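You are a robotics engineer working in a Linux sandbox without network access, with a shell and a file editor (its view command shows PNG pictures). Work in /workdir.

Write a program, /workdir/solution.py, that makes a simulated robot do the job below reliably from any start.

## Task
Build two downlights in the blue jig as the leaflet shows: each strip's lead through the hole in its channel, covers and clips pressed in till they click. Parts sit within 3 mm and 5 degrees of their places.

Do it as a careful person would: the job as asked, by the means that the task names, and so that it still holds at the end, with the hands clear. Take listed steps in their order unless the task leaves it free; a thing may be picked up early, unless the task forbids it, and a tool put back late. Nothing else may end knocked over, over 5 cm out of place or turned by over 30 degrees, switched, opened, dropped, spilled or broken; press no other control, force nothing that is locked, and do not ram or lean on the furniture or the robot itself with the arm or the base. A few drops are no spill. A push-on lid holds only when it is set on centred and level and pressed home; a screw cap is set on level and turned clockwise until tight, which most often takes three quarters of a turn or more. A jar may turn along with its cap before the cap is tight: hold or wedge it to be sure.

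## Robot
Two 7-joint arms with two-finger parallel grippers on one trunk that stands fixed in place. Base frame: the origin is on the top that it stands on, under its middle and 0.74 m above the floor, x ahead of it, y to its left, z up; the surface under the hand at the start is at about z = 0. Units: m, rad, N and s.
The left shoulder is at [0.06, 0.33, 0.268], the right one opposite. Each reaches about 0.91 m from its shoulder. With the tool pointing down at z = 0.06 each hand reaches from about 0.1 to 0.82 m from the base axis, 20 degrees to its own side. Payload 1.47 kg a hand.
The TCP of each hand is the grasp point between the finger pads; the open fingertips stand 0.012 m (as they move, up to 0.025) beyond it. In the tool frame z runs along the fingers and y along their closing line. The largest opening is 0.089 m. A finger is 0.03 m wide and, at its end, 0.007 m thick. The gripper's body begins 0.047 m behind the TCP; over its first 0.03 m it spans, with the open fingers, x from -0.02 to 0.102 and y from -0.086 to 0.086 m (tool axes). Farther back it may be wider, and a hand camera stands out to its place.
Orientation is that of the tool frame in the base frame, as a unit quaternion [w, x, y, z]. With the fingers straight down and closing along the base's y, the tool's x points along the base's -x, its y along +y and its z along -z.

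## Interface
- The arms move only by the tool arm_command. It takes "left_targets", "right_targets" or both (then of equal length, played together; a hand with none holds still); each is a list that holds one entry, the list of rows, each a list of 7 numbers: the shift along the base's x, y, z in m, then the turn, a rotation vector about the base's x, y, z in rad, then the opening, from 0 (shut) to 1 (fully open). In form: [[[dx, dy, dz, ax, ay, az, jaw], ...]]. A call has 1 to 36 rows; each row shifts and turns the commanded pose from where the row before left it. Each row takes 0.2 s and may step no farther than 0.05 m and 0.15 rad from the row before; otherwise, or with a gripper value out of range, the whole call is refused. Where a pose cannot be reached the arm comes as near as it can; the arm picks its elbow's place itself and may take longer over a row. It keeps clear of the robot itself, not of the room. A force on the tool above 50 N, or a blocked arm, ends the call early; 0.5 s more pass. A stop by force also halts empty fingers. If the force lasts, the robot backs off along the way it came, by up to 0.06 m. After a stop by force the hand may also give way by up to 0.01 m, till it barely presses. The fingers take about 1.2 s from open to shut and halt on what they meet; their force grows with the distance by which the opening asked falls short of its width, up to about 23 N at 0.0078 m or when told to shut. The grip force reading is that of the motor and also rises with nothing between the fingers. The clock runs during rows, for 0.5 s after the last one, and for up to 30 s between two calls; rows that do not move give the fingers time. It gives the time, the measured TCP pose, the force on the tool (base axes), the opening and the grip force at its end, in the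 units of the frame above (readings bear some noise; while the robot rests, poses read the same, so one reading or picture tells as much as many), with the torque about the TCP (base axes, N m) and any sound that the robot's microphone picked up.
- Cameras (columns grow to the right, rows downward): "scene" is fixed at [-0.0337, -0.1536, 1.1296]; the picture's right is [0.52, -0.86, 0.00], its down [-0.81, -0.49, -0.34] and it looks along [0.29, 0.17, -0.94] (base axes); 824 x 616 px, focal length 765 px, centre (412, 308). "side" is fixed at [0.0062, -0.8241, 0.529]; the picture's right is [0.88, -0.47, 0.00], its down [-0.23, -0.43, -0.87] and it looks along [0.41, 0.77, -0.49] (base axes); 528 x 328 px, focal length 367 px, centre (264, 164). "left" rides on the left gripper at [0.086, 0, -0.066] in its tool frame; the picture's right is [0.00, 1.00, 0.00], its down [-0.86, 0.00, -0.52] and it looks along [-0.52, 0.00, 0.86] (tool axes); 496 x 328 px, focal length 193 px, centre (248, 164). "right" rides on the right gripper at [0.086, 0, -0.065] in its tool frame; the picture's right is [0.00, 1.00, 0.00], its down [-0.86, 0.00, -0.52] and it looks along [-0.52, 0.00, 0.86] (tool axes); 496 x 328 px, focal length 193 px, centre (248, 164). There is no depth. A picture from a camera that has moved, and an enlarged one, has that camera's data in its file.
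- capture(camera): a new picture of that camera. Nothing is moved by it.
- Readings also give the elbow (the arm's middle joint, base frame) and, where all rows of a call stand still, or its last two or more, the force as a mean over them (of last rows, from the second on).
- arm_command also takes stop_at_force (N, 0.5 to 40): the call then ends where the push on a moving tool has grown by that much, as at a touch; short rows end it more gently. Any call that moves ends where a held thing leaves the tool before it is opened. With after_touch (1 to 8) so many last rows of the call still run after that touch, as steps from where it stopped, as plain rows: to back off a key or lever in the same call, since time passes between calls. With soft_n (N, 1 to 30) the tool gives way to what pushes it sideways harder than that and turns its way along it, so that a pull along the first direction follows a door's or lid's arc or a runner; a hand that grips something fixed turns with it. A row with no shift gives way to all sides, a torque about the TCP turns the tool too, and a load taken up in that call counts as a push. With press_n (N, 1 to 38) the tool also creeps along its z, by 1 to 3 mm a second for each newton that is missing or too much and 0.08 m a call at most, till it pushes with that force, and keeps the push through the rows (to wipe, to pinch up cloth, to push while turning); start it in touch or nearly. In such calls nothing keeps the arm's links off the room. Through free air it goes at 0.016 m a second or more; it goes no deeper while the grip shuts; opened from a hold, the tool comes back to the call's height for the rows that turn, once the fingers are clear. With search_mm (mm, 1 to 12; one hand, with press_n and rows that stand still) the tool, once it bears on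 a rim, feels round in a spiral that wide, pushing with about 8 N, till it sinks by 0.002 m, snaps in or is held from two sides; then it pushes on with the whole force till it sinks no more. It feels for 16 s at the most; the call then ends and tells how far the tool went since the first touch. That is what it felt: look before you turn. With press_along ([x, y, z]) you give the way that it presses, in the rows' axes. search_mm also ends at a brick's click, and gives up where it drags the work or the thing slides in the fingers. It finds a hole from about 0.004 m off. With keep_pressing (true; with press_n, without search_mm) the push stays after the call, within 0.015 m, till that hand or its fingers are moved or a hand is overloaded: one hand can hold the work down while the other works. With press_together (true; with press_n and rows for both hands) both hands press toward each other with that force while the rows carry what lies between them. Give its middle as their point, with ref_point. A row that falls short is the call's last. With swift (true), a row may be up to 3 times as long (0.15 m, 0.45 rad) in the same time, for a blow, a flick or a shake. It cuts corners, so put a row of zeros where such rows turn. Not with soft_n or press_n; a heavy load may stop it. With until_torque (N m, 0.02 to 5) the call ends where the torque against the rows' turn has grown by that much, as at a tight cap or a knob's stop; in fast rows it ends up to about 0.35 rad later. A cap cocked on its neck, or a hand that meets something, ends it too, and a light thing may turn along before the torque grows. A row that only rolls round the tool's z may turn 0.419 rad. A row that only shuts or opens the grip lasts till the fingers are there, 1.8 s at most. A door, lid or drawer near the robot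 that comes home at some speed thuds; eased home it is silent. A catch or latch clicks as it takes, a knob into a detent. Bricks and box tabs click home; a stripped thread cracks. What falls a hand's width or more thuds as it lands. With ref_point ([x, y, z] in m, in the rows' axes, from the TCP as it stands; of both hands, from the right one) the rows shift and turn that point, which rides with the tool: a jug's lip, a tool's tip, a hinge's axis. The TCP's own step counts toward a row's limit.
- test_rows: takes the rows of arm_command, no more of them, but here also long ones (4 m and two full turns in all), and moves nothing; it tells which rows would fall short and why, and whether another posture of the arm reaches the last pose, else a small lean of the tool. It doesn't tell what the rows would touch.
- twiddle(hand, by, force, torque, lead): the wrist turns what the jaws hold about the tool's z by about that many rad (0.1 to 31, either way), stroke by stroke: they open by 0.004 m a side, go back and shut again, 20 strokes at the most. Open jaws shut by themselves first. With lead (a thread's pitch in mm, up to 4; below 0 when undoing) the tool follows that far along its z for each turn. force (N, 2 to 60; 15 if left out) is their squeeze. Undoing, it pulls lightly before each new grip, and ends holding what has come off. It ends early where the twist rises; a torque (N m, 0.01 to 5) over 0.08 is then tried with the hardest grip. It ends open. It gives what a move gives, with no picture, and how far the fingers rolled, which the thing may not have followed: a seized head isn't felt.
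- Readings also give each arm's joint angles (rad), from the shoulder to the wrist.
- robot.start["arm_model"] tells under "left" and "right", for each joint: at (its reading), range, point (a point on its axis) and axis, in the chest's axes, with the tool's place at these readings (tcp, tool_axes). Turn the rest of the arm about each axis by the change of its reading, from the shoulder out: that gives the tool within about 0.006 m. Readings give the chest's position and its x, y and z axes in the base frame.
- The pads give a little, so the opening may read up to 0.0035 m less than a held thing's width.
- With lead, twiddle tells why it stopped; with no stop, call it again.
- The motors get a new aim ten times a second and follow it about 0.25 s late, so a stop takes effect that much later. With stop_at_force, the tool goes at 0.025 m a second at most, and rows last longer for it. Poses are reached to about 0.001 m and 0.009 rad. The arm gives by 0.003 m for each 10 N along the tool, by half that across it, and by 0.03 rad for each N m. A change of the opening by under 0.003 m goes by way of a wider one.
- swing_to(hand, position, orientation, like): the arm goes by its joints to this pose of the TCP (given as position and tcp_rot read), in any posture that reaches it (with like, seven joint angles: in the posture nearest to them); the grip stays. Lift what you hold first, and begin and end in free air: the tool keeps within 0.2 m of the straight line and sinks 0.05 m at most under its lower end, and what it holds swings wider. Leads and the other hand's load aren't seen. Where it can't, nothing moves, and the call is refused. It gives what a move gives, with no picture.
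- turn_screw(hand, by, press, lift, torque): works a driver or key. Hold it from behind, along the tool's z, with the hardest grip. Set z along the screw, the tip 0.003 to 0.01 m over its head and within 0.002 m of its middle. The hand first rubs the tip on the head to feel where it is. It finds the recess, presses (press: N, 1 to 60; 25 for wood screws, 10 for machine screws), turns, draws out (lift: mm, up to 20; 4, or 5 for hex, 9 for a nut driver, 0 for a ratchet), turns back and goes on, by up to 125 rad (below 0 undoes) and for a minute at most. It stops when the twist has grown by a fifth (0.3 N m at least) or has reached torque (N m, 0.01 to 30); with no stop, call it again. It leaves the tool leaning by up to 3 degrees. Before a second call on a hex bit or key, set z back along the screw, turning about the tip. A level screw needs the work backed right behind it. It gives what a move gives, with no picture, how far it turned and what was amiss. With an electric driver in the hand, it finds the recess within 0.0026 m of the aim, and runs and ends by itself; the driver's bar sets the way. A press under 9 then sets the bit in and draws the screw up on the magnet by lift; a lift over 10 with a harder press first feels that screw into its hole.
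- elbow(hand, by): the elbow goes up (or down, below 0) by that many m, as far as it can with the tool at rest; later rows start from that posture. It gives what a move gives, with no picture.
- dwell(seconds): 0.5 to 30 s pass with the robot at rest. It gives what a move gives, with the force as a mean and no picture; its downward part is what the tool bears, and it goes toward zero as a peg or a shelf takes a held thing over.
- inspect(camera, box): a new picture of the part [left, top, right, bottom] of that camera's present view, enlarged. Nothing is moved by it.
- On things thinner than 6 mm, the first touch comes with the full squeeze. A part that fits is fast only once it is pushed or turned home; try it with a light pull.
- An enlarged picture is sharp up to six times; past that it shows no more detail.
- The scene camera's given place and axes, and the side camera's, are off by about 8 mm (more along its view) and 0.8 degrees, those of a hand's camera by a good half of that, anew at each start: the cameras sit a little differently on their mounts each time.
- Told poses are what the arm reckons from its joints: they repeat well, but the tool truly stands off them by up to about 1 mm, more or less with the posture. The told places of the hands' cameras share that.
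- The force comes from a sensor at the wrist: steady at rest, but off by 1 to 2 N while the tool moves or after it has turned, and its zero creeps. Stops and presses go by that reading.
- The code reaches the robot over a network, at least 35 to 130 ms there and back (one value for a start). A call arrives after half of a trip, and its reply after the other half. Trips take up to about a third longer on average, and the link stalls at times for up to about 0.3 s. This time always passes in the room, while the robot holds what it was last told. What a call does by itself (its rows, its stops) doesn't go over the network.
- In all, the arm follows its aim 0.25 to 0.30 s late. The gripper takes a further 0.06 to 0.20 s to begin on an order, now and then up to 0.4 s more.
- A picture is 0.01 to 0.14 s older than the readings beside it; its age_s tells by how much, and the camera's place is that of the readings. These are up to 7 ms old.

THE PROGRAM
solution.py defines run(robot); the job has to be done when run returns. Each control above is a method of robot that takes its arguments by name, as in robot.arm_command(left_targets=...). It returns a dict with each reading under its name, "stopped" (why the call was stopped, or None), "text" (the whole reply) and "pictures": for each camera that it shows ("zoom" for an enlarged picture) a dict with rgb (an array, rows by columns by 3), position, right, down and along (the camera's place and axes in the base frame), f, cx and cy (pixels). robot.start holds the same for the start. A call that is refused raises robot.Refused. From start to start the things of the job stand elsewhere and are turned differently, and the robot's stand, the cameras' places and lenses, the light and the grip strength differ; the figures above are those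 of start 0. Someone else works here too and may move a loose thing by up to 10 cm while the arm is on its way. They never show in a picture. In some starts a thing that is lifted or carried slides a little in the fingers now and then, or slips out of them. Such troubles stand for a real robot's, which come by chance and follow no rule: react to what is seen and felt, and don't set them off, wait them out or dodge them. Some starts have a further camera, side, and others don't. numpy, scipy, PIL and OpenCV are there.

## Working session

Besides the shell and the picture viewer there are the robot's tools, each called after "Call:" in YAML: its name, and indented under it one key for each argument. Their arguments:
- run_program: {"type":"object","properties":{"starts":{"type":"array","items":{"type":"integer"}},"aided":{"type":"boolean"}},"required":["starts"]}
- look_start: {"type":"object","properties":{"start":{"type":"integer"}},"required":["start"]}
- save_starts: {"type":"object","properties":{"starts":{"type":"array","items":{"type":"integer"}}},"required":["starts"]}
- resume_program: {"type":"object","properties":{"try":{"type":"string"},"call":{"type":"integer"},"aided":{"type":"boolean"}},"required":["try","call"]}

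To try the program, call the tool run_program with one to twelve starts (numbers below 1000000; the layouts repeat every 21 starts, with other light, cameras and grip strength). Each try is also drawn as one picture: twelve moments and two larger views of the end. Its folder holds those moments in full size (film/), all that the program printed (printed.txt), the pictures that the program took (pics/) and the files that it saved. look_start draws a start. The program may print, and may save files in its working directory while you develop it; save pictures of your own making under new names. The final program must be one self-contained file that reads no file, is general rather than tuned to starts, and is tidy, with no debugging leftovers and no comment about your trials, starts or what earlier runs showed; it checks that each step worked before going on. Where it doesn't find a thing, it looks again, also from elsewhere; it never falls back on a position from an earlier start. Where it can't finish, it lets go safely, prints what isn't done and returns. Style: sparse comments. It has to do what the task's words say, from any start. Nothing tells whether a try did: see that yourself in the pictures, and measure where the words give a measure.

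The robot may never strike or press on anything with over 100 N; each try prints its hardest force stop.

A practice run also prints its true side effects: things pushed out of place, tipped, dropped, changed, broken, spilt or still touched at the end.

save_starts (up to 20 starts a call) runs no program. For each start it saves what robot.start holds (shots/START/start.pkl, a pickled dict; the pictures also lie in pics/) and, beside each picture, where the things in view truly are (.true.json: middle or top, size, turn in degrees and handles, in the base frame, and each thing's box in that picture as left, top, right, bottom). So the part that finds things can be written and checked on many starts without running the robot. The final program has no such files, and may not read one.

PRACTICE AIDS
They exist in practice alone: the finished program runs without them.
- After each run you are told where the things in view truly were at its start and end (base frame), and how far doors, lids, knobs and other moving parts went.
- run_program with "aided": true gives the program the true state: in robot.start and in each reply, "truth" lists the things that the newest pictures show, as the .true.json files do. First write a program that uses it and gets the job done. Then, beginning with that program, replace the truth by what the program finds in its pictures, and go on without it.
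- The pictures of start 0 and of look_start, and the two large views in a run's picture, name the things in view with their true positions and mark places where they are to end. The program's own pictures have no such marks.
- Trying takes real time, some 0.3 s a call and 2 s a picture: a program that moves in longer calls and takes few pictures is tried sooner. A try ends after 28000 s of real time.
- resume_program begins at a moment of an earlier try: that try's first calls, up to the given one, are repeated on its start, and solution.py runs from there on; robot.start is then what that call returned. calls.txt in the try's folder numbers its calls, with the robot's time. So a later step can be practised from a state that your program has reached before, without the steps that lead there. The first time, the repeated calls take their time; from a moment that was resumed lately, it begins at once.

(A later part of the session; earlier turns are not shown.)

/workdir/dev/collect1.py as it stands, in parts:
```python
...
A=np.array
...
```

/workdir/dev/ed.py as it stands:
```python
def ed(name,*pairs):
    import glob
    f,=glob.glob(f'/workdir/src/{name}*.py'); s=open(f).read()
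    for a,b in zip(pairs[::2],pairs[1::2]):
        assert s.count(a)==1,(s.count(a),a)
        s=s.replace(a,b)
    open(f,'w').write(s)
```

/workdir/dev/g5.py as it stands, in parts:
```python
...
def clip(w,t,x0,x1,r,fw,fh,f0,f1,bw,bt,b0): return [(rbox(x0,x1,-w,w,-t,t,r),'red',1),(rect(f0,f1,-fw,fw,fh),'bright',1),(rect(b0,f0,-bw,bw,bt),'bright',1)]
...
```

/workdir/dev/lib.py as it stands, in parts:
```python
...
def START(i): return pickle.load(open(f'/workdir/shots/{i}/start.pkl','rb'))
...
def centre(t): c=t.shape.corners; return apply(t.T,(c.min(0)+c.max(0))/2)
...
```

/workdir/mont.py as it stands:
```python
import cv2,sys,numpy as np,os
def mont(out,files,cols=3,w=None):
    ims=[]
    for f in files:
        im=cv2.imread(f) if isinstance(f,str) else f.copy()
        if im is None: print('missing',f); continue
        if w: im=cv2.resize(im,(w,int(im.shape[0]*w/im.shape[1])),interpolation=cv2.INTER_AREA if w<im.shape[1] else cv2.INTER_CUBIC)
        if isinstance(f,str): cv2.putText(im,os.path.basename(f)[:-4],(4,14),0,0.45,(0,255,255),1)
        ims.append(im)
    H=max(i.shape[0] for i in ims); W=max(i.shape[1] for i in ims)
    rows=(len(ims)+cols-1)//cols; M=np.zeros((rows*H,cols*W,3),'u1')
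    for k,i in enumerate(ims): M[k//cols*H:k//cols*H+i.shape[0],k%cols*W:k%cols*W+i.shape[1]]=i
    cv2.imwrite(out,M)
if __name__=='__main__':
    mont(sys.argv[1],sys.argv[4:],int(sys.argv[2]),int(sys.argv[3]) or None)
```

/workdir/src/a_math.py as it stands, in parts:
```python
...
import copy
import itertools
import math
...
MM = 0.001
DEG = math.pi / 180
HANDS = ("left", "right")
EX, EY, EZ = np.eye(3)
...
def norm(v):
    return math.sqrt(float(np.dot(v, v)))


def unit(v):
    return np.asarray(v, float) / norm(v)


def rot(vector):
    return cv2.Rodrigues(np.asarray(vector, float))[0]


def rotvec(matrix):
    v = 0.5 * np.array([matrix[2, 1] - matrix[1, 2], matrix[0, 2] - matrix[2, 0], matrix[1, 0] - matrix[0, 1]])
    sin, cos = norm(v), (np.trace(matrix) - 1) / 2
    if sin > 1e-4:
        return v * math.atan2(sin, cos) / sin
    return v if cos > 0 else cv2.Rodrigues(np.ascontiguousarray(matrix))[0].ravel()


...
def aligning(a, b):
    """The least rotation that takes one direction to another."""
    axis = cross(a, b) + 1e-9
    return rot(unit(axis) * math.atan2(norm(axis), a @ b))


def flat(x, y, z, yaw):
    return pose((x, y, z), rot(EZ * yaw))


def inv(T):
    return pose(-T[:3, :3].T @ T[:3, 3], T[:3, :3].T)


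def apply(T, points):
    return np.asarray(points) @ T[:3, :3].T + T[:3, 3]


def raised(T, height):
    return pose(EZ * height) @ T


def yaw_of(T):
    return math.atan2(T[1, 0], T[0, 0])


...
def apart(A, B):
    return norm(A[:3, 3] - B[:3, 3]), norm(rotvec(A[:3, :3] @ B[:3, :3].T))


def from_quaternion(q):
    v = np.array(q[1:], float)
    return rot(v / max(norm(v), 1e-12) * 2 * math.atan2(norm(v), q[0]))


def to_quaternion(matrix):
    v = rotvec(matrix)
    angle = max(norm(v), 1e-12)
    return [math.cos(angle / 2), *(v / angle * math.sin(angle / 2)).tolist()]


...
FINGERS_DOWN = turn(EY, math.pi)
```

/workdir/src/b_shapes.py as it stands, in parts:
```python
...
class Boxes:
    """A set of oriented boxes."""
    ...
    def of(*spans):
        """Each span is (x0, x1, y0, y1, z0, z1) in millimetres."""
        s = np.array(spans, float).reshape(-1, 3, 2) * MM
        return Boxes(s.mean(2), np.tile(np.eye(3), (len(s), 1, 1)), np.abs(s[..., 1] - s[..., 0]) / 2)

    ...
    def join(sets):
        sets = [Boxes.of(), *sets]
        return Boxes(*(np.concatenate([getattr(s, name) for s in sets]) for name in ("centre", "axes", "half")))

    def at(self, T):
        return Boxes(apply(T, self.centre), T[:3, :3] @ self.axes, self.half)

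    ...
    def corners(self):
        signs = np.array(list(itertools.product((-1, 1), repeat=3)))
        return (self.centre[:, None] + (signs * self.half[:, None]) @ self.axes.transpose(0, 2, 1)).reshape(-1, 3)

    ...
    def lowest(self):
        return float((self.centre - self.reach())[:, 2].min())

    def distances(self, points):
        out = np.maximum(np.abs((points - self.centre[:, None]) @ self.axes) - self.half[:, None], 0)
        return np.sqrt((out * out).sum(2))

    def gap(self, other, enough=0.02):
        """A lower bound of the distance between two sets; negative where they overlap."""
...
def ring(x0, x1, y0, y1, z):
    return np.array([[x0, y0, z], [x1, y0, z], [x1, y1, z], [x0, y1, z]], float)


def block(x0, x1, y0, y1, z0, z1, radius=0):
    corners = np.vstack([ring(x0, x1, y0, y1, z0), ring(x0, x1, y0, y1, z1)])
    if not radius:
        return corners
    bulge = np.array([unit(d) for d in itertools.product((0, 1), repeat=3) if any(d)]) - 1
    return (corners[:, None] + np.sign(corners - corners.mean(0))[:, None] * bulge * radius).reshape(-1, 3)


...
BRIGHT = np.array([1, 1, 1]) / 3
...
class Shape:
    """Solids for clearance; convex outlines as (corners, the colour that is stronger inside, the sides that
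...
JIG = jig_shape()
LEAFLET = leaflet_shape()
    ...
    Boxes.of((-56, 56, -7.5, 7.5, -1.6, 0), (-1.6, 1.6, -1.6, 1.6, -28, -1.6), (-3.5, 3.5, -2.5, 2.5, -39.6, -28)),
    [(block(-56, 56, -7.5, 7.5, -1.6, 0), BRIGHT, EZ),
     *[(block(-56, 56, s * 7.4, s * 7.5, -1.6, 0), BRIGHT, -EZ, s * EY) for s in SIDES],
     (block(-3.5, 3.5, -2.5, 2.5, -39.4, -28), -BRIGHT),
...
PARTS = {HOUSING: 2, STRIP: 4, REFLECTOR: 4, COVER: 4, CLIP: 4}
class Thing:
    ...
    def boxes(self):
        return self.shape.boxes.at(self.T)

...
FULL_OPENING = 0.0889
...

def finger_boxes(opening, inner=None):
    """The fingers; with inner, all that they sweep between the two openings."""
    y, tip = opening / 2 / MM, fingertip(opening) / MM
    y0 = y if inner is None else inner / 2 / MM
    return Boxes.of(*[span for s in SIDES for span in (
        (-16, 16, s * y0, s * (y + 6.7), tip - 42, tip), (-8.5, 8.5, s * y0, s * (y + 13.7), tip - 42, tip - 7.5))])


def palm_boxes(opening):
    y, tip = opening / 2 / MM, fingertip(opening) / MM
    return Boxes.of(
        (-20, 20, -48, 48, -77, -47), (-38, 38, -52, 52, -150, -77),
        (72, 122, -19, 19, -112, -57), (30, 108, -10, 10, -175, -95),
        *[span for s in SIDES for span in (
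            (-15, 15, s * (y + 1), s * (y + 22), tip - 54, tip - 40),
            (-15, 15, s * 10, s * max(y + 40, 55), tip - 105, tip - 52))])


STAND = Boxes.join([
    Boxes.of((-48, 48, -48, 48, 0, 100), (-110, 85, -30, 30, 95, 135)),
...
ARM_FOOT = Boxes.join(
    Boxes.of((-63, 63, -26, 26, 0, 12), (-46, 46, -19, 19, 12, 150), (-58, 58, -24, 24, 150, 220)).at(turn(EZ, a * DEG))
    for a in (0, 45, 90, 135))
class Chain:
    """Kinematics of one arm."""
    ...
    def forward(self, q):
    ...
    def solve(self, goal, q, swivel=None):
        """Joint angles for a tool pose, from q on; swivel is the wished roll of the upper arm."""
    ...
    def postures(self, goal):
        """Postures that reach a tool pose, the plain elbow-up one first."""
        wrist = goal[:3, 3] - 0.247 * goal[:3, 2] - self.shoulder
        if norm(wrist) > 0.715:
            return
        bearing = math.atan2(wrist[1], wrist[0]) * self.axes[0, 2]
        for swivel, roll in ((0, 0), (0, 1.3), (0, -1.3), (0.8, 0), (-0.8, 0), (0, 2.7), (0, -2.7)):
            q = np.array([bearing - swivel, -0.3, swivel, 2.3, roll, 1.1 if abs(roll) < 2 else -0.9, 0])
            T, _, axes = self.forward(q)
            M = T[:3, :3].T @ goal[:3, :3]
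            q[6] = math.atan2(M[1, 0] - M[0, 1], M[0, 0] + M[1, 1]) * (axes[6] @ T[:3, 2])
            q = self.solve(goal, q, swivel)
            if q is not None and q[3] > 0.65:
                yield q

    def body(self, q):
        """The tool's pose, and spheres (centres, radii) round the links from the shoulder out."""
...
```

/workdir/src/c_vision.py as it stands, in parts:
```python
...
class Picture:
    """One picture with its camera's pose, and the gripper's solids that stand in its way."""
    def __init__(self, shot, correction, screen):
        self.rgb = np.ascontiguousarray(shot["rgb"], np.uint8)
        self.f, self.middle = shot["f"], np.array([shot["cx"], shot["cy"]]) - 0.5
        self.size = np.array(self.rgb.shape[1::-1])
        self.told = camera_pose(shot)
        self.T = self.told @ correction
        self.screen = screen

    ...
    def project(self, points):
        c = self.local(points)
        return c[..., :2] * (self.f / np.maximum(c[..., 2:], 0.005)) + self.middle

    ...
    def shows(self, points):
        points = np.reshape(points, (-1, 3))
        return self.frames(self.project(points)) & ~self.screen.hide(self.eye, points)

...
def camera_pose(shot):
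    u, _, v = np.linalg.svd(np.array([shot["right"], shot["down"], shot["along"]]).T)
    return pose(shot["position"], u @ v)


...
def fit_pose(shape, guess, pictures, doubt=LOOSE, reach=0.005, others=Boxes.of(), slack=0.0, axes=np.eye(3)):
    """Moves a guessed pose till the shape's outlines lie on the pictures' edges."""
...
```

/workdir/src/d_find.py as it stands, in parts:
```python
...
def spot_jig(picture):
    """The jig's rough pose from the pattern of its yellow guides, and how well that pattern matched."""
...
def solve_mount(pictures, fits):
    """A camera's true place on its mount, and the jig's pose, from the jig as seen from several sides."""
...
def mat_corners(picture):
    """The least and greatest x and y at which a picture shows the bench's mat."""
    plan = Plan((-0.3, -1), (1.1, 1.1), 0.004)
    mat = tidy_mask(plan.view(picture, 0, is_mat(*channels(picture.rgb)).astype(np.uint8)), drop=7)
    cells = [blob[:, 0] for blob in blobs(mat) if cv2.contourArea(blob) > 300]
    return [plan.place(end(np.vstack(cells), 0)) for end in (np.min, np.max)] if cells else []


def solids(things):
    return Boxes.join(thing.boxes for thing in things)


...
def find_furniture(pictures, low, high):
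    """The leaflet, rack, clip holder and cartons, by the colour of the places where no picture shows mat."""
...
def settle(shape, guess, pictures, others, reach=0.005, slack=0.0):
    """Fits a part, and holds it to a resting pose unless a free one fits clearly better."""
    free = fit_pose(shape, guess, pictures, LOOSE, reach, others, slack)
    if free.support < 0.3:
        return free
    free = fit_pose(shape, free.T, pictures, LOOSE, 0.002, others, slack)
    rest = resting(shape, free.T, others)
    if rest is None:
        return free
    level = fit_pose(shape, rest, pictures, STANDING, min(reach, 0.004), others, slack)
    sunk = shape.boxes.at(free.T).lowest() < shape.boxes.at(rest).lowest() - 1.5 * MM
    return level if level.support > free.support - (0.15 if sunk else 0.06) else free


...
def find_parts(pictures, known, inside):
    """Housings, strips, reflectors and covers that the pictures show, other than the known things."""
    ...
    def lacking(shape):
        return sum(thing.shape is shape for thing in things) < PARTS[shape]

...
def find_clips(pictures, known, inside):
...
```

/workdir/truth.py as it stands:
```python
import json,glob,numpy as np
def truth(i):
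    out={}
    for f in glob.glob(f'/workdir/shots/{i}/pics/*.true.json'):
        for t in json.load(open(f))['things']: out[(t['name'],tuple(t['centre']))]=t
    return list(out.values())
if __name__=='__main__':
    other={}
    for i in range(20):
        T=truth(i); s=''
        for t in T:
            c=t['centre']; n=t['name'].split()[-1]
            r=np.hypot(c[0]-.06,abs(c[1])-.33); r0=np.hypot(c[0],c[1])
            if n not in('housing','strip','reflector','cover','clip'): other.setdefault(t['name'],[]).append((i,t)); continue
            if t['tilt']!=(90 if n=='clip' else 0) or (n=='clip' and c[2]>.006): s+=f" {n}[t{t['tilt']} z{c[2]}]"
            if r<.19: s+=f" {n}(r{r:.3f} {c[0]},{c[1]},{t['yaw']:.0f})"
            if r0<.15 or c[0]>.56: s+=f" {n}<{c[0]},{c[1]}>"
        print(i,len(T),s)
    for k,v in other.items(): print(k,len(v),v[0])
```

View /workdir/v/a.png

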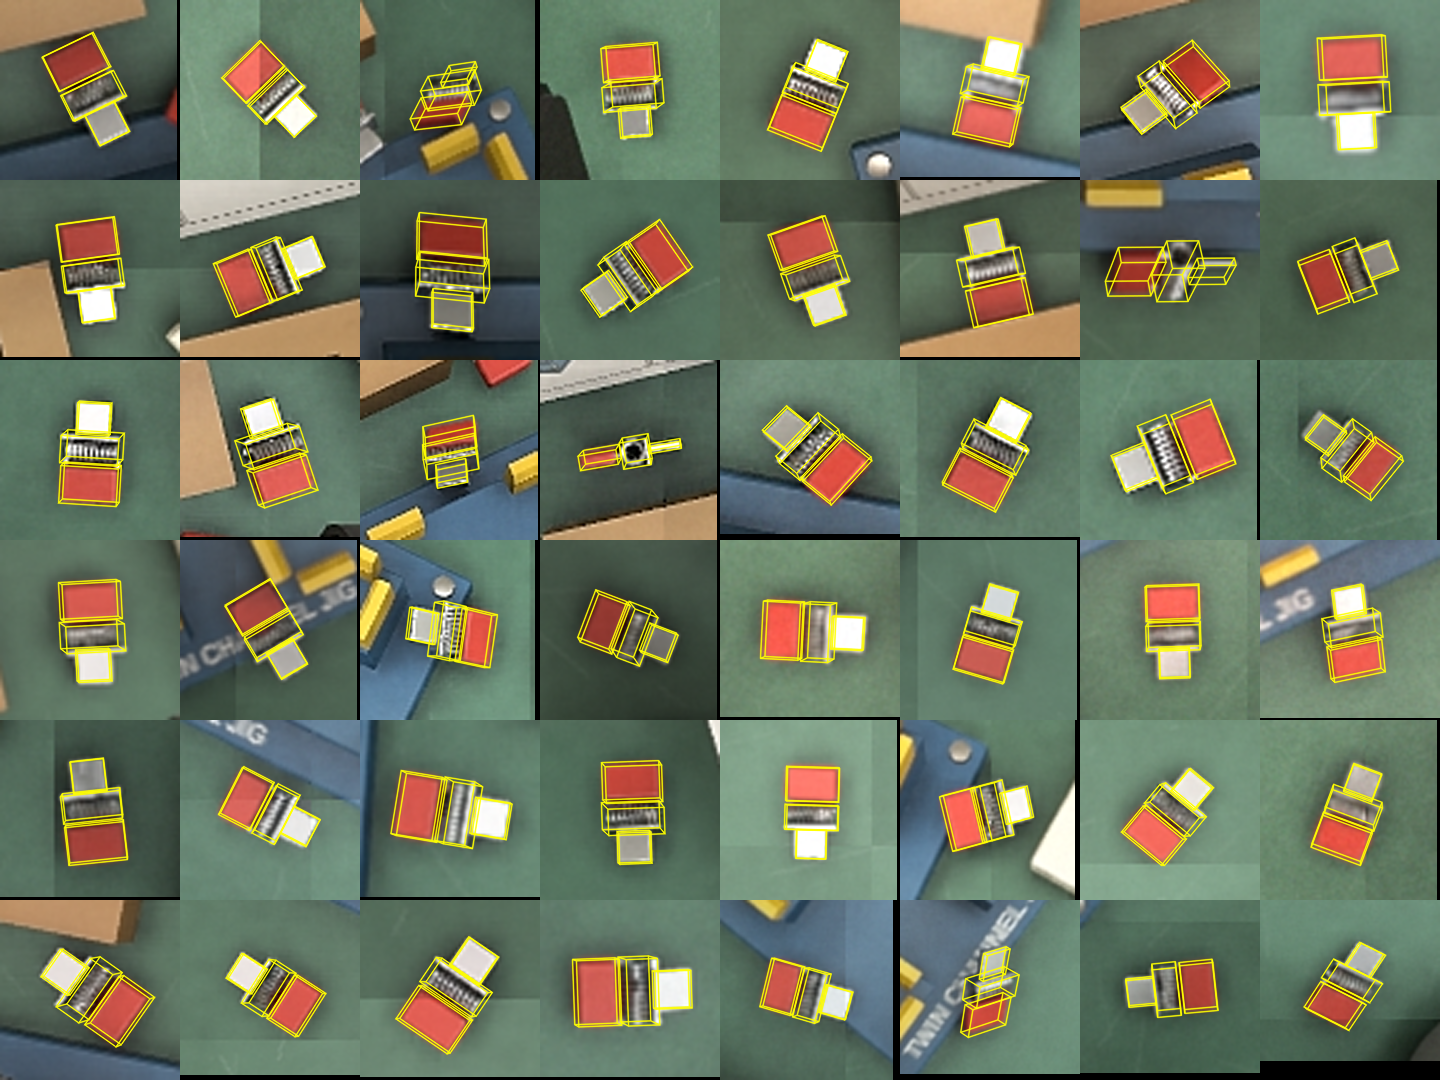

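```bash
cd /workdir
python3 - <<'E'
exec(open('/workdir/dev/ed.py').read())
ed('b_','BRIGHT, EZ),\n     *[(block(-56, 56, s * 7.4, s * 7.5, -1.6, 0), BRIGHT, -EZ, s * EY)','BRIGHT, EZ + EY / 4, EZ - EY / 4),\n     *[(block(-56, 56, s * 7.4, s * 7.5, -1.6, 0), BRIGHT, s * EY / 3 - EZ, s * EY)',
'''def palm_boxes(opening):''','''@functools.lru_cache(64)
def palm_boxes(opening):''','def finger_boxes(','@functools.lru_cache(64)\ndef finger_boxes(',
'''STAND = Boxes''','''def hand_boxes(opening, inner=None):
    return Boxes.join([finger_boxes(opening, inner), palm_boxes(opening)])


STAND = Boxes''',
'((0, 0), (0, 1.3), (0, -1.3), (0.8, 0), (-0.8, 0), (0, 2.7), (0, -2.7))','((0, 0), (0, 1.3), (0, -1.3), (0.7, 0), (-0.7, 0), (1.4, 0), (-1.4, 0), (0, 2.7), (0, -2.7))')
ed('a_','import itertools','import functools\nimport itertools')
ed('d_','''    sunk = shape.boxes.at(free.T).lowest() < shape.boxes.at(rest).lowest() - 1.5 * MM
    return level if level.support > free.support - (0.15 if sunk else 0.06) else free
''','''    body = shape.boxes.at(free.T)
    propped = body.gap(others) < 1.5 * MM and body.lowest() > shape.boxes.at(rest).lowest() - 1.5 * MM
    return level if level.support > free.support - (0.05 if propped else 0.2) else free
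''')
E
cat > src/e_arm.py <<'E'


# ---------------------------------------------------------------- moving an arm

class Setback(Exception):
    """A step failed; a new look and a new attempt may mend it."""


class Space:
    """The room that one arm has, with its hand and load, among solids and the other arm's links."""

    def __init__(self, chain, hand, solid, balls):
        self.chain, self.hand, self.solid, self.balls = chain, hand, solid, balls
        self.apart_from_foot = np.linalg.norm(solid.centre[:, :2] - chain.shoulder[:2], axis=1) > 0.01

    def slack(self, q, hand_margin=0.022):
        """By how much a posture is clearer than it must be, and the tool's pose."""
        T, centres, radii = self.chain.body(q)
        hand = self.hand.at(T)
        links, own = self.solid.distances(centres) - radii, hand.distances(centres[:11]) - radii[:11]
        between = np.linalg.norm(centres[9:, None] - centres[:3], axis=2) - radii[9:, None] - radii[:3]
        across = np.linalg.norm(centres[:, None] - self.balls[0], axis=2) - radii[:, None] - self.balls[1]
        gaps = [links[self.apart_from_foot, 3:].min() - 0.02, links[7:].min() - 0.008, own.min() - 0.005,
                between.min(), across.min() - 0.02, (hand.distances(self.balls[0]) - self.balls[1]).min() - 0.015]
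        if hand_margin:
            gaps.append(hand.gap(self.solid, 0.04) - hand_margin)
        return min(gaps), T

    def follows(self, q, start, end):
        """The posture after a straight move of the tool, or None if the links cannot follow it."""
        for share in np.linspace(0, 1, 2 + int(apart(start, end)[0] / 0.04))[1:]:
            before, q = q, self.chain.solve(pose(start[:3, 3] + share * (end - start)[:3, 3], end[:3, :3]), q)
            if q is None or np.abs(q - before).max() > 0.6 or self.slack(q, 0)[0] < 0:
                return None
        return q

    def posture(self, hover, goal=None):
        """A clear posture at hover from which the tool can go straight to goal."""
        for q in self.chain.postures(hover):
            if self.slack(q, 0)[0] > 0 and (goal is None or self.follows(q, hover, goal) is not None):
                return q
        return None

    def swings(self, a, b):
        """Whether the joints can go straight from one posture to another; a tight end must be left steadily."""
        (slack_a, A), (slack_b, B) = self.slack(a), self.slack(b)
        length = np.abs(b - a) @ [0.45, 0.45, 0.3, 0.35, 0.2, 0.25, 0.1]
        shares = np.linspace(0, 1, 3 + int(length / 0.025))[1:-1]
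        line = B[:3, 3] - A[:3, 3] + 1e-9
        for share in np.concatenate([shares[i::4] for i in (2, 0, 1, 3)]):
            slack, T = self.slack(a + share * (b - a))
            way = T[:3, 3] - A[:3, 3]
            need = min(0, slack_a - 0.002 + 0.05 * share * length, slack_b - 0.002 + 0.05 * (1 - share) * length)
            if (slack < need or T[2, 3] < min(A[2, 3], B[2, 3]) - 0.04
                    or norm(way - line * np.clip(way @ line / (line @ line), 0, 1)) > 0.18):
                return False
        return True

    def detours(self, a, b, random):
        for height, q in itertools.product((0.05, 0.13), (a, b)):
            yield self.chain.solve(raised(self.chain.forward(q)[0], height), q)
        for i in range(90):
            q = a + random.random() * (b - a)
            upright = np.array([q[0] + q[2], -0.2, 0, 1.9, 0, 1.4, q[6]])
            q = q + random.random() * (upright - q) + random.normal(0, 0.05 + 0.006 * i, 7)
            yield np.clip(q, self.chain.low, self.chain.high)

    def route(self, a, b, random, direct=True):
        """Postures that lead from a to b by straight swings."""
        if direct and self.swings(a, b):
            return [b]
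        trees = [[a]], [[b]]
        for q in self.detours(a, b, random):
            if q is None or self.slack(q)[0] < 0:
                continue
            joined = []
            for tree in trees:
                nearest = sorted(tree, key=lambda path: 2 * len(path) + np.abs(path[-1] - q).sum())[:4]
                path = next((path + [q] for path in nearest if self.swings(path[-1], q)), None)
                if path:
                    tree.append(path)
                    joined.append(path)
            if len(joined) == 2:
                return joined[0][1:] + joined[1][-2::-1]
        return None


class Arm:
    """One arm with its gripper and camera; load is the held thing, in the tool's frame."""

    def __init__(self, cell, name):
        start = cell.robot.start
        self.cell, self.robot, self.name = cell, cell.robot, name
        self.chain = Chain(start, name)
        self.side = np.sign(self.chain.shoulder[1])
        self.lens = Picture(start["pictures"][name], pose(), Boxes.of())
        self.mount, self.correction = inv(self.pose) @ self.lens.told, pose()
        self.jaw, self.load, self.rest = self.opening, None, self.q

    @property
    def pose(self):
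        return pose(self.cell.state[self.name + "_position"], from_quaternion(self.cell.state[self.name + "_tcp_rot"]))

    @property
    def q(self):
        return np.array(self.cell.state[self.name + "_joint angles"])

    @property
    def opening(self):
        return max(self.cell.state[self.name + "_gripper_width"], 0)

    @property
    def other(self):
        return next(arm for arm in self.cell.arms if arm is not self)

    def hand(self):
        return Boxes.join([hand_boxes(self.opening)] + ([self.load.boxes] if self.load else []))

    def space(self, hand, other_q=None, solid=None):
        T, *balls = self.other.chain.body(self.other.rest if other_q is None else other_q)
        return Space(self.chain, hand, Boxes.join([solid or self.cell.solid(), self.other.hand().at(T)]), balls)

    def call(self, control, **arguments):
        self.cell.state = control(**arguments)
        return self.cell.state

    def rows(self, rows, **options):
        rows = [[*map(float, row), min(self.jaw / FULL_OPENING, 1.0)] for row in rows]
        return self.call(self.robot.arm_command, **{self.name + "_targets": [rows]}, **options)

    def grip(self, opening):
        if opening != self.jaw:
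            self.jaw = float(opening)
            self.rows(np.zeros((1, 6)))

    def glide(self, goal, step=0.02, still=2, **options):
        """A straight move; the rows at its end let the arm come to rest."""
        start = self.pose
        way = np.concatenate([goal[:3, 3] - start[:3, 3], rotvec(goal[:3, :3] @ start[:3, :3].T)])
        count = min(1 + int(max(norm(way[:3]) / step, norm(way[3:]) / 0.1)), 36 - still)
        return self.rows([way / count] * count + [np.zeros(6)] * still, **options)

    def swing(self, q, goal=None):
        """Goes to a posture along a clear route; goal is the exact pose that the posture stands for."""
        for direct in (True, False):
            route = self.space(self.hand(), self.other.q).route(self.q, q, self.cell.random, direct)
            if route is None:
                break
            try:
                for posture in route:
                    T = goal if posture is q and goal is not None else self.chain.forward(posture)[0]
                    reply = self.call(self.robot.swing_to, hand=self.name, position=T[:3, 3].tolist(),
                                      orientation=to_quaternion(T[:3, :3]), like=posture.tolist())
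                    if reply["stopped"]:
                        raise Setback(reply["stopped"])
                self.call(self.robot.dwell, seconds=0.5)
                return
            except self.robot.Refused:
                continue
        raise Setback(f"the {self.name} arm found no way")

    def park(self):
        if np.abs(self.q - self.rest).max() > 0.15:
            self.swing(self.rest)

    def shot(self, box):
        return self.robot.inspect(camera=self.name, box=[float(v) for v in box])["pictures"]["zoom"]

    def picture(self, shot):
        return Picture(shot, self.correction, Boxes.join(hand_boxes(a.opening).at(a.pose) for a in self.cell.arms))

    def close_up(self, points, border=0.008):
        """A picture enlarged round some points."""
        self.lens.T = self.pose @ self.mount @ self.correction
        size = self.lens.size
        uv = np.clip(self.lens.project((points[:, None] + block(*[-border, border] * 3)).reshape(-1, 3)), 0, size)
        half = size / 2 * np.clip((np.ptp(uv, axis=0) / size).max(), 1 / 5, 1)
        middle = np.clip((uv.min(0) + uv.max(0)) / 2, half, size - half)
        return self.picture(self.shot([*(middle - half), *(middle + half)]))

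    def panorama(self):
        """The whole view at twice the resolution, joined from its four quarters."""
        w, h = self.lens.size / 2
        tiles = [[self.shot([u, v, u + w, v + h]) for u in (0, w)] for v in (0, h)]
        rgb = np.vstack([np.hstack([tile["rgb"] for tile in row]) for row in tiles])
        return self.picture(dict(tiles[0][0], rgb=rgb))
E
cat > src/f_cell.py <<'E'


# ---------------------------------------------------------------- the work cell and what is known of it

def aimed(eye, target, heading):
    """A camera at eye that looks at target, with the top of its picture toward heading."""
    level = rot(EZ * heading) @ np.array([-EY, -EX, -EZ]).T
    return pose(eye, aligning(-EZ, unit(target - eye)) @ level)


class Cell:
    """The robot, the bench and the things on it. Walls stand at the bench's left and far edges."""

    def __init__(self, robot):
        self.robot, self.state = robot, robot.start
        self.random = np.random.default_rng(0)
        self.arms = [Arm(self, name) for name in HANDS]
        feet = [ARM_FOOT.at(pose(arm.chain.shoulder * [1, 1, 0])) for arm in self.arms]
        self.stand = Thing(Shape("stand", Boxes.join([STAND, *feet])), pose())
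        self.low, self.high = np.array([0.0, -0.45]), np.array([0.6, 0.53])
        self.things, self.fitted, self.unseen, self.jig = [self.stand], [], [], None

    def solid(self, *without):
        x, y = self.high / MM + 10
        room = Boxes.of((-2000, 2000, -2000, 2000, -500, 0), (x, x + 500, -2000, 2000, 0, 2000),
                        (-2000, 2000, y, y + 500, 0, 2000), *self.unseen)
        return Boxes.join([room.at(pose(EZ * -1e-4)), self.others(*without)])

    def others(self, *without):
        return solids(thing for thing in self.things if thing not in without)

    def loose(self, shape=None):
        return [t for t in self.things if t.shape in PARTS and t not in self.fitted and shape in (None, t.shape)]

    def missing(self):
        return [shape for shape, count in PARTS.items() if sum(t.shape is shape for t in self.things) < count]

    def inside(self, point):
        return (point[:2] > self.low).all() and (point[:2] < self.high).all()

    def widen(self, picture, doubt):
        for corner in mat_corners(picture):
            self.low, self.high = np.minimum(self.low, corner + doubt), np.maximum(self.high, corner - doubt)

    def choose_rests(self):
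        for arm in self.arms:
            space = arm.space(hand_boxes(FULL_OPENING))
            postures = [np.array([arm.side * bearing * DEG * arm.chain.axes[0, 2], -0.6, 0, 2.2, 0, 1.54, 0])
                        for bearing in (45, 35, 25, 15, 5)]
            arm.rest = max(postures, key=lambda q: min(space.slack(q)[0], 0.004))

    def go_to_view(self, arms, cameras):
        """Brings one of the arms' cameras to the first of some poses that it can take, and returns that arm."""
        hand = hand_boxes(FULL_OPENING)
        spaces = {arm: arm.space(hand) for arm in arms}
        failures = 0
        for camera, arm in itertools.product(cameras, arms):
            T = camera @ inv(arm.mount)
            q = spaces[arm].posture(T) if hand.at(T).gap(spaces[arm].solid, 0.03) > 0.025 else None
            if q is None or q[3] > 2.85:
                continue
            try:
                arm.other.park()
                arm.swing(q, T)
                arm.grip(FULL_OPENING)
                return arm
            except Setback:
                failures += 1
                if failures == 2:
                    break
        return None

    def overview(self, x, y, height=0.38, aside=(0, 0)):
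        """A wide picture of a place from above, or from as near to that as an arm can come; in a list."""
        target = np.array([x, y, 0])
        arms = sorted(self.arms, key=lambda arm: abs(norm(target - arm.chain.shoulder * [1, 1, 0]) - 0.3))
        bearing = math.atan2(y - arms[0].chain.shoulder[1], x - arms[0].chain.shoulder[0])
        shifts = [np.zeros(3)] + [rot(EZ * (bearing + a * DEG)) @ EX * far
                                  for far in (0.06, 0.12, 0.2) for a in (0, 50, -50, 100, -100, 180)]
        cameras = [aimed(target + [*aside, height] + shift, target, heading)
                   for shift in shifts for heading in (bearing / 2, bearing + 1.2, bearing - 1.2)]
        arm = self.go_to_view(arms, cameras)
        return [arm.panorama()] if arm else []

    def tour(self, aside=(0, 0)):
        """Pictures of the whole bench."""
        pictures = []
        for far, left in ((0, 2), (0, 3), (0, 4), (1, 4), (1, 3), (1, 2), (1, 1), (1, 0), (0, 0), (0, 1)):
            y = np.linspace(self.low[1] + 0.17, self.high[1] - 0.17, 5)[left]
            for picture in self.overview(self.high[0] - 0.26 if far else 0.2, y, aside=aside):
                self.widen(picture, 0.012)
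                pictures.append(picture)
        return pictures

    def calibrate(self, arm):
        """Finds how a hand's camera sits on its mount, by looking at the jig from several sides."""
        pictures, fits = [], []
        for bearing, lean, distance, aside, ahead in (
                (60, 31, 0.24, 0, 0), (0, 10, 0.26, 0.13, 0), (0, 10, 0.26, -0.13, 0), (-60, 31, 0.36, 0, 0.08),
                (-125, 31, 0.22, 0, 0.03), (-150, 20, 0.33, 0, 0.04), (-90, 25, 0.27, 0, 0.03), (25, 25, 0.3, 0, 0.03),
                (-40, 20, 0.25, 0, 0.02)):
            frame = flat(*self.jig.position, bearing * DEG * arm.side)
            target = apply(frame, [ahead, aside * arm.side, 0.03])
            away = frame[:3, :3] @ rot(EY * lean * DEG) @ EZ
            cameras = [aimed(target + away * (distance + more), target, yaw_of(frame)) for more in (0, 0.04)]
            if len(pictures) < 6 and self.go_to_view([arm], cameras):
                pictures.append(arm.close_up(apply(self.jig.T, ring(-70, 70, -115, 115, 36) * MM)))
        for reach, least in ((0.014, 0.5), (0.006, 0.6), (0.002, 0.7)):
            fits = [(picture, fit_pose(JIG, self.jig.T, [picture], reach=reach)) for picture in pictures]
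            fits = [(picture, fit) for picture, fit in fits if fit.support > least]
            if fits:
                arm.correction, self.jig.T = solve_mount(*zip(*fits))
            for picture in pictures:
                picture.T = picture.told @ arm.correction
        if len(fits) < 3:
            raise Setback(f"the {arm.name} camera could not be calibrated on the jig")

    def explore(self):
        """Learns the bench, the jig, the cameras' mounts and all things. Till then the hands keep high."""
        for shot in self.robot.start["pictures"].values():
            if shot["along"][2] < -0.7:
                self.widen(Picture(shot, pose(), Boxes.of()), 0.03)
        far, low_things = self.high[0] / MM, (-200, 2000, -2000, 2000, 0, 80)
        self.unseen = [low_things, (far - 130, 2000, -2000, 2000, 0, 260), (far - 200, 2000, -2000, 2000, 0, 170)]
        self.choose_rests()
        pictures = self.tour()
        self.choose_rests()
        jig, match = max((spot_jig(picture) for picture in pictures), key=lambda spot: spot[1], default=(None, 0))
        if match < 0.4:
            raise Setback("the jig was not found")
        self.jig = Thing(JIG, jig)
        self.things = [self.stand, self.jig] + find_furniture(pictures, self.low, self.high)
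        if any(thing.shape is LEAFLET for thing in self.things):
            self.unseen = [low_things]
        for arm in self.arms[::-1]:
            own = [picture for picture in pictures if picture.correction is arm.correction]
            self.calibrate(arm)
            for picture in own:
                picture.T = picture.told @ arm.correction
        self.things = [self.stand, self.jig] + find_furniture(pictures, self.low, self.high)
        self.unseen.remove(low_things)
        self.update(pictures, [])

    def update(self, pictures, stale):
        """Forgets the stale things and finds in the pictures whatever is then lacking."""
        self.things = [thing for thing in self.things if thing not in stale]
        self.things += find_parts(pictures, self.things, self.inside)
        self.things += find_clips(pictures, self.things, self.inside)

    def look_round(self, point, radius=0.16):
        """Finds the loose parts near a point anew."""
        start = self.random.random() * math.pi
        pictures = [picture for a in start + np.arange(3) * 120 * DEG
                    for picture in self.overview(*point[:2], 0.3, (0.09 * math.cos(a), 0.09 * math.sin(a)))]
        self.update(pictures, [thing for thing in self.loose() if norm((thing.position - point)[:2]) < radius
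                               and sum(picture.shows(thing.boxes.corners()).mean() for picture in pictures) > 1.5])

    def look_everywhere(self):
        self.update(self.tour(self.random.uniform(-0.06, 0.06, 2)), self.loose())
E
python3 - <<'E'
exec(open('/workdir/dev/ed.py').read())
ed('c_','''        self.told = camera_pose(shot)
''','''        self.told, self.correction = camera_pose(shot), correction
''')
E
cat > /tmp/a.py <<'E'
exec(open('/workdir/dev/lib.py').read())
st=START(0); ch=Chain(st,'right'); print(ch.low,ch.high,ch.axes[0]); print(st['text'][:100], st.keys())
for r in (.08,.1,.12,.14,.16,.18,.2,.24):
    for z in (.035,.12):
        T=flat(.06+r,-.33,z,math.pi)@FINGERS_DOWN
        q=next(ch.postures(T),None)
        if q is not None:
            _,c,rad=ch.body(q); print(r,z,q.round(2),(np.linalg.norm(c[9:,None]-c[:3],axis=2)-rad[9:,None]-rad[:3]).min().round(3))
for i in range(20):
    st=START(i); print(i,[(k,round(s['along'][2],2),(np.array(mat_corners(Picture(s,pose(),Boxes.of())))[1]).round(3).tolist()) for k,s in st['pictures'].items() if k in('scene','left')])
E
python3 /tmp/a.py
```

```text
[-2.9043 -1.9246 -2.9043  0.0076 -2.9043 -1.5381 -2.8543] [2.9043 1.9595 2.9043 3.0991 2.9043 2.9867 2.8543] [0. 0. 1.]
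time_s: 0.0
left_position: [0.3744, 0.1153, 0.3386]
left_tcp_rot: [0.0, 0.0, 1.0, 0.0]
left_wrist_fo dict_keys(['stopped', 'text', 'time_s', 'left_position', 'left_tcp_rot', 'left_wrist_force', 'left_moment', 'left_gripper_width', 'left_grip_force', 'left_joint angles', 'left_elbow', 'right_position', 'right_tcp_rot', 'right_wrist_force', 'right_moment', 'right_gripper_width', 'right_grip_force', 'right_joint angles', 'right_elbow', 'chest position', 'chest axes', 'pictures', 'arm_model'])
0.08 0.035 [ 0.46 -0.4  -0.26  3.09  2.9  -0.45 -2.71] -0.028
0.08 0.12 [ 0.57 -0.81 -0.26  3.    2.9  -0.94 -2.62] -0.027
0.1 0.035 [ 0.48 -0.32 -0.32  3.03  2.9  -0.43 -2.75] -0.008
0.1 0.12 [ 0.53 -0.69 -0.29  2.94  2.9  -0.88 -2.69] -0.008
0.12 0.035 [ 0.54 -0.25 -0.41  2.96  2.9  -0.42 -2.78] 0.011
0.12 0.12 [ 0.52 -0.59 -0.32  2.88  2.9  -0.84 -2.73] 0.012
0.14 0.035 [ 0.67 -0.18 -0.55  2.89  2.9  -0.42 -2.8 ] 0.031
0.14 0.12 [ 0.53 -0.5  -0.36  2.82  2.9  -0.81 -2.77] 0.031
0.16 0.035 [ 0.91 -0.13 -0.8   2.82  2.9  -0.42 -2.81] 0.051
0.16 0.12 [-0.75 -1.61  0.83  3.1   0.83  1.64 -0.72] -0.01
0.18 0.035 [ 1.33 -0.1  -1.23  2.75  2.9  -0.43 -2.83] 0.071
0.18 0.12 [-0.43 -1.2   0.54  3.1   0.53  1.24 -0.41] 0.015
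0.2 0.035 [-0.76 -0.89  1.18  3.1   1.15  0.91 -0.71] -0.044
0.2 0.12 [-0.   -0.95  0.    3.08  0.    1.02 -0.  ] 0.045
0.24 0.035 [-0.   -0.34  0.    3.05  0.    0.43 -0.  ] 0.051
0.24 0.12 [-0.   -0.7   0.    2.96  0.    0.88 -0.  ] 0.078
0 [('scene', -0.94, [0.608, 0.748]), ('left', -0.86, [0.684, 0.672])]
1 [('scene', -0.98, [0.756, 0.78]), ('left', -0.86, [0.74, 0.792])]
2 [('scene', -0.94, [0.656, 0.648]), ('left', -0.86, [0.744, 0.64])]
3 [('scene', -0.94, [0.748, 0.772]), ('left', -0.86, [0.748, 0.784])]
4 [('scene', -0.92, [0.74, 0.728]), ('left', -0.86, [0.728, 0.776])]
5 [('scene', -0.93, [0.624, 0.8]), ('left', -0.86, [0.736, 0.788])]
6 [('scene', -0.96, [0.688, 0.692]), ('left', -0.86, [0.692, 0.488])]
7 [('scene', -0.92, [0.708, 0.62]), ('left', -0.86, [0.744, 0.488])]
8 [('scene', -0.96, [0.728, 0.628]), ('left', -0.86, [0.74, 0.568])]
9 [('scene', -1.0, [0.704, 0.744]), ('left', -0.86, [0.684, 0.72])]
10 [('scene', -1.0, [0.688, 0.668]), ('left', -0.86, [0.704, 0.524])]
11 [('scene', -0.98, [0.744, 0.692]), ('left', -0.86, [0.748, 0.664])]
12 [('scene', -0.98, [0.744, 0.576]), ('left', -0.86, [0.74, 0.58])]
13 [('scene', -1.0, [0.752, 0.8]), ('left', -0.86, [0.74, 0.788])]
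14 [('scene', -0.88, [0.724, 0.772]), ('left', -0.86, [0.736, 0.772])]
15 [('scene', -0.99, [0.772, 0.756]), ('left', -0.86, [0.752, 0.74])]
16 [('scene', -0.95, [0.748, 0.664]), ('left', -0.86, [0.744, 0.688])]
17 [('scene', -0.96, [0.664, 0.512]), ('left', -0.85, [0.688, 0.424])]
18 [('scene', -0.98, [0.74, 0.8]), ('left', -0.85, [0.744, 0.796])]
19 [('scene', -0.99, [0.768, 0.508]), ('left', -0.86, [0.74, 0.476])]
```

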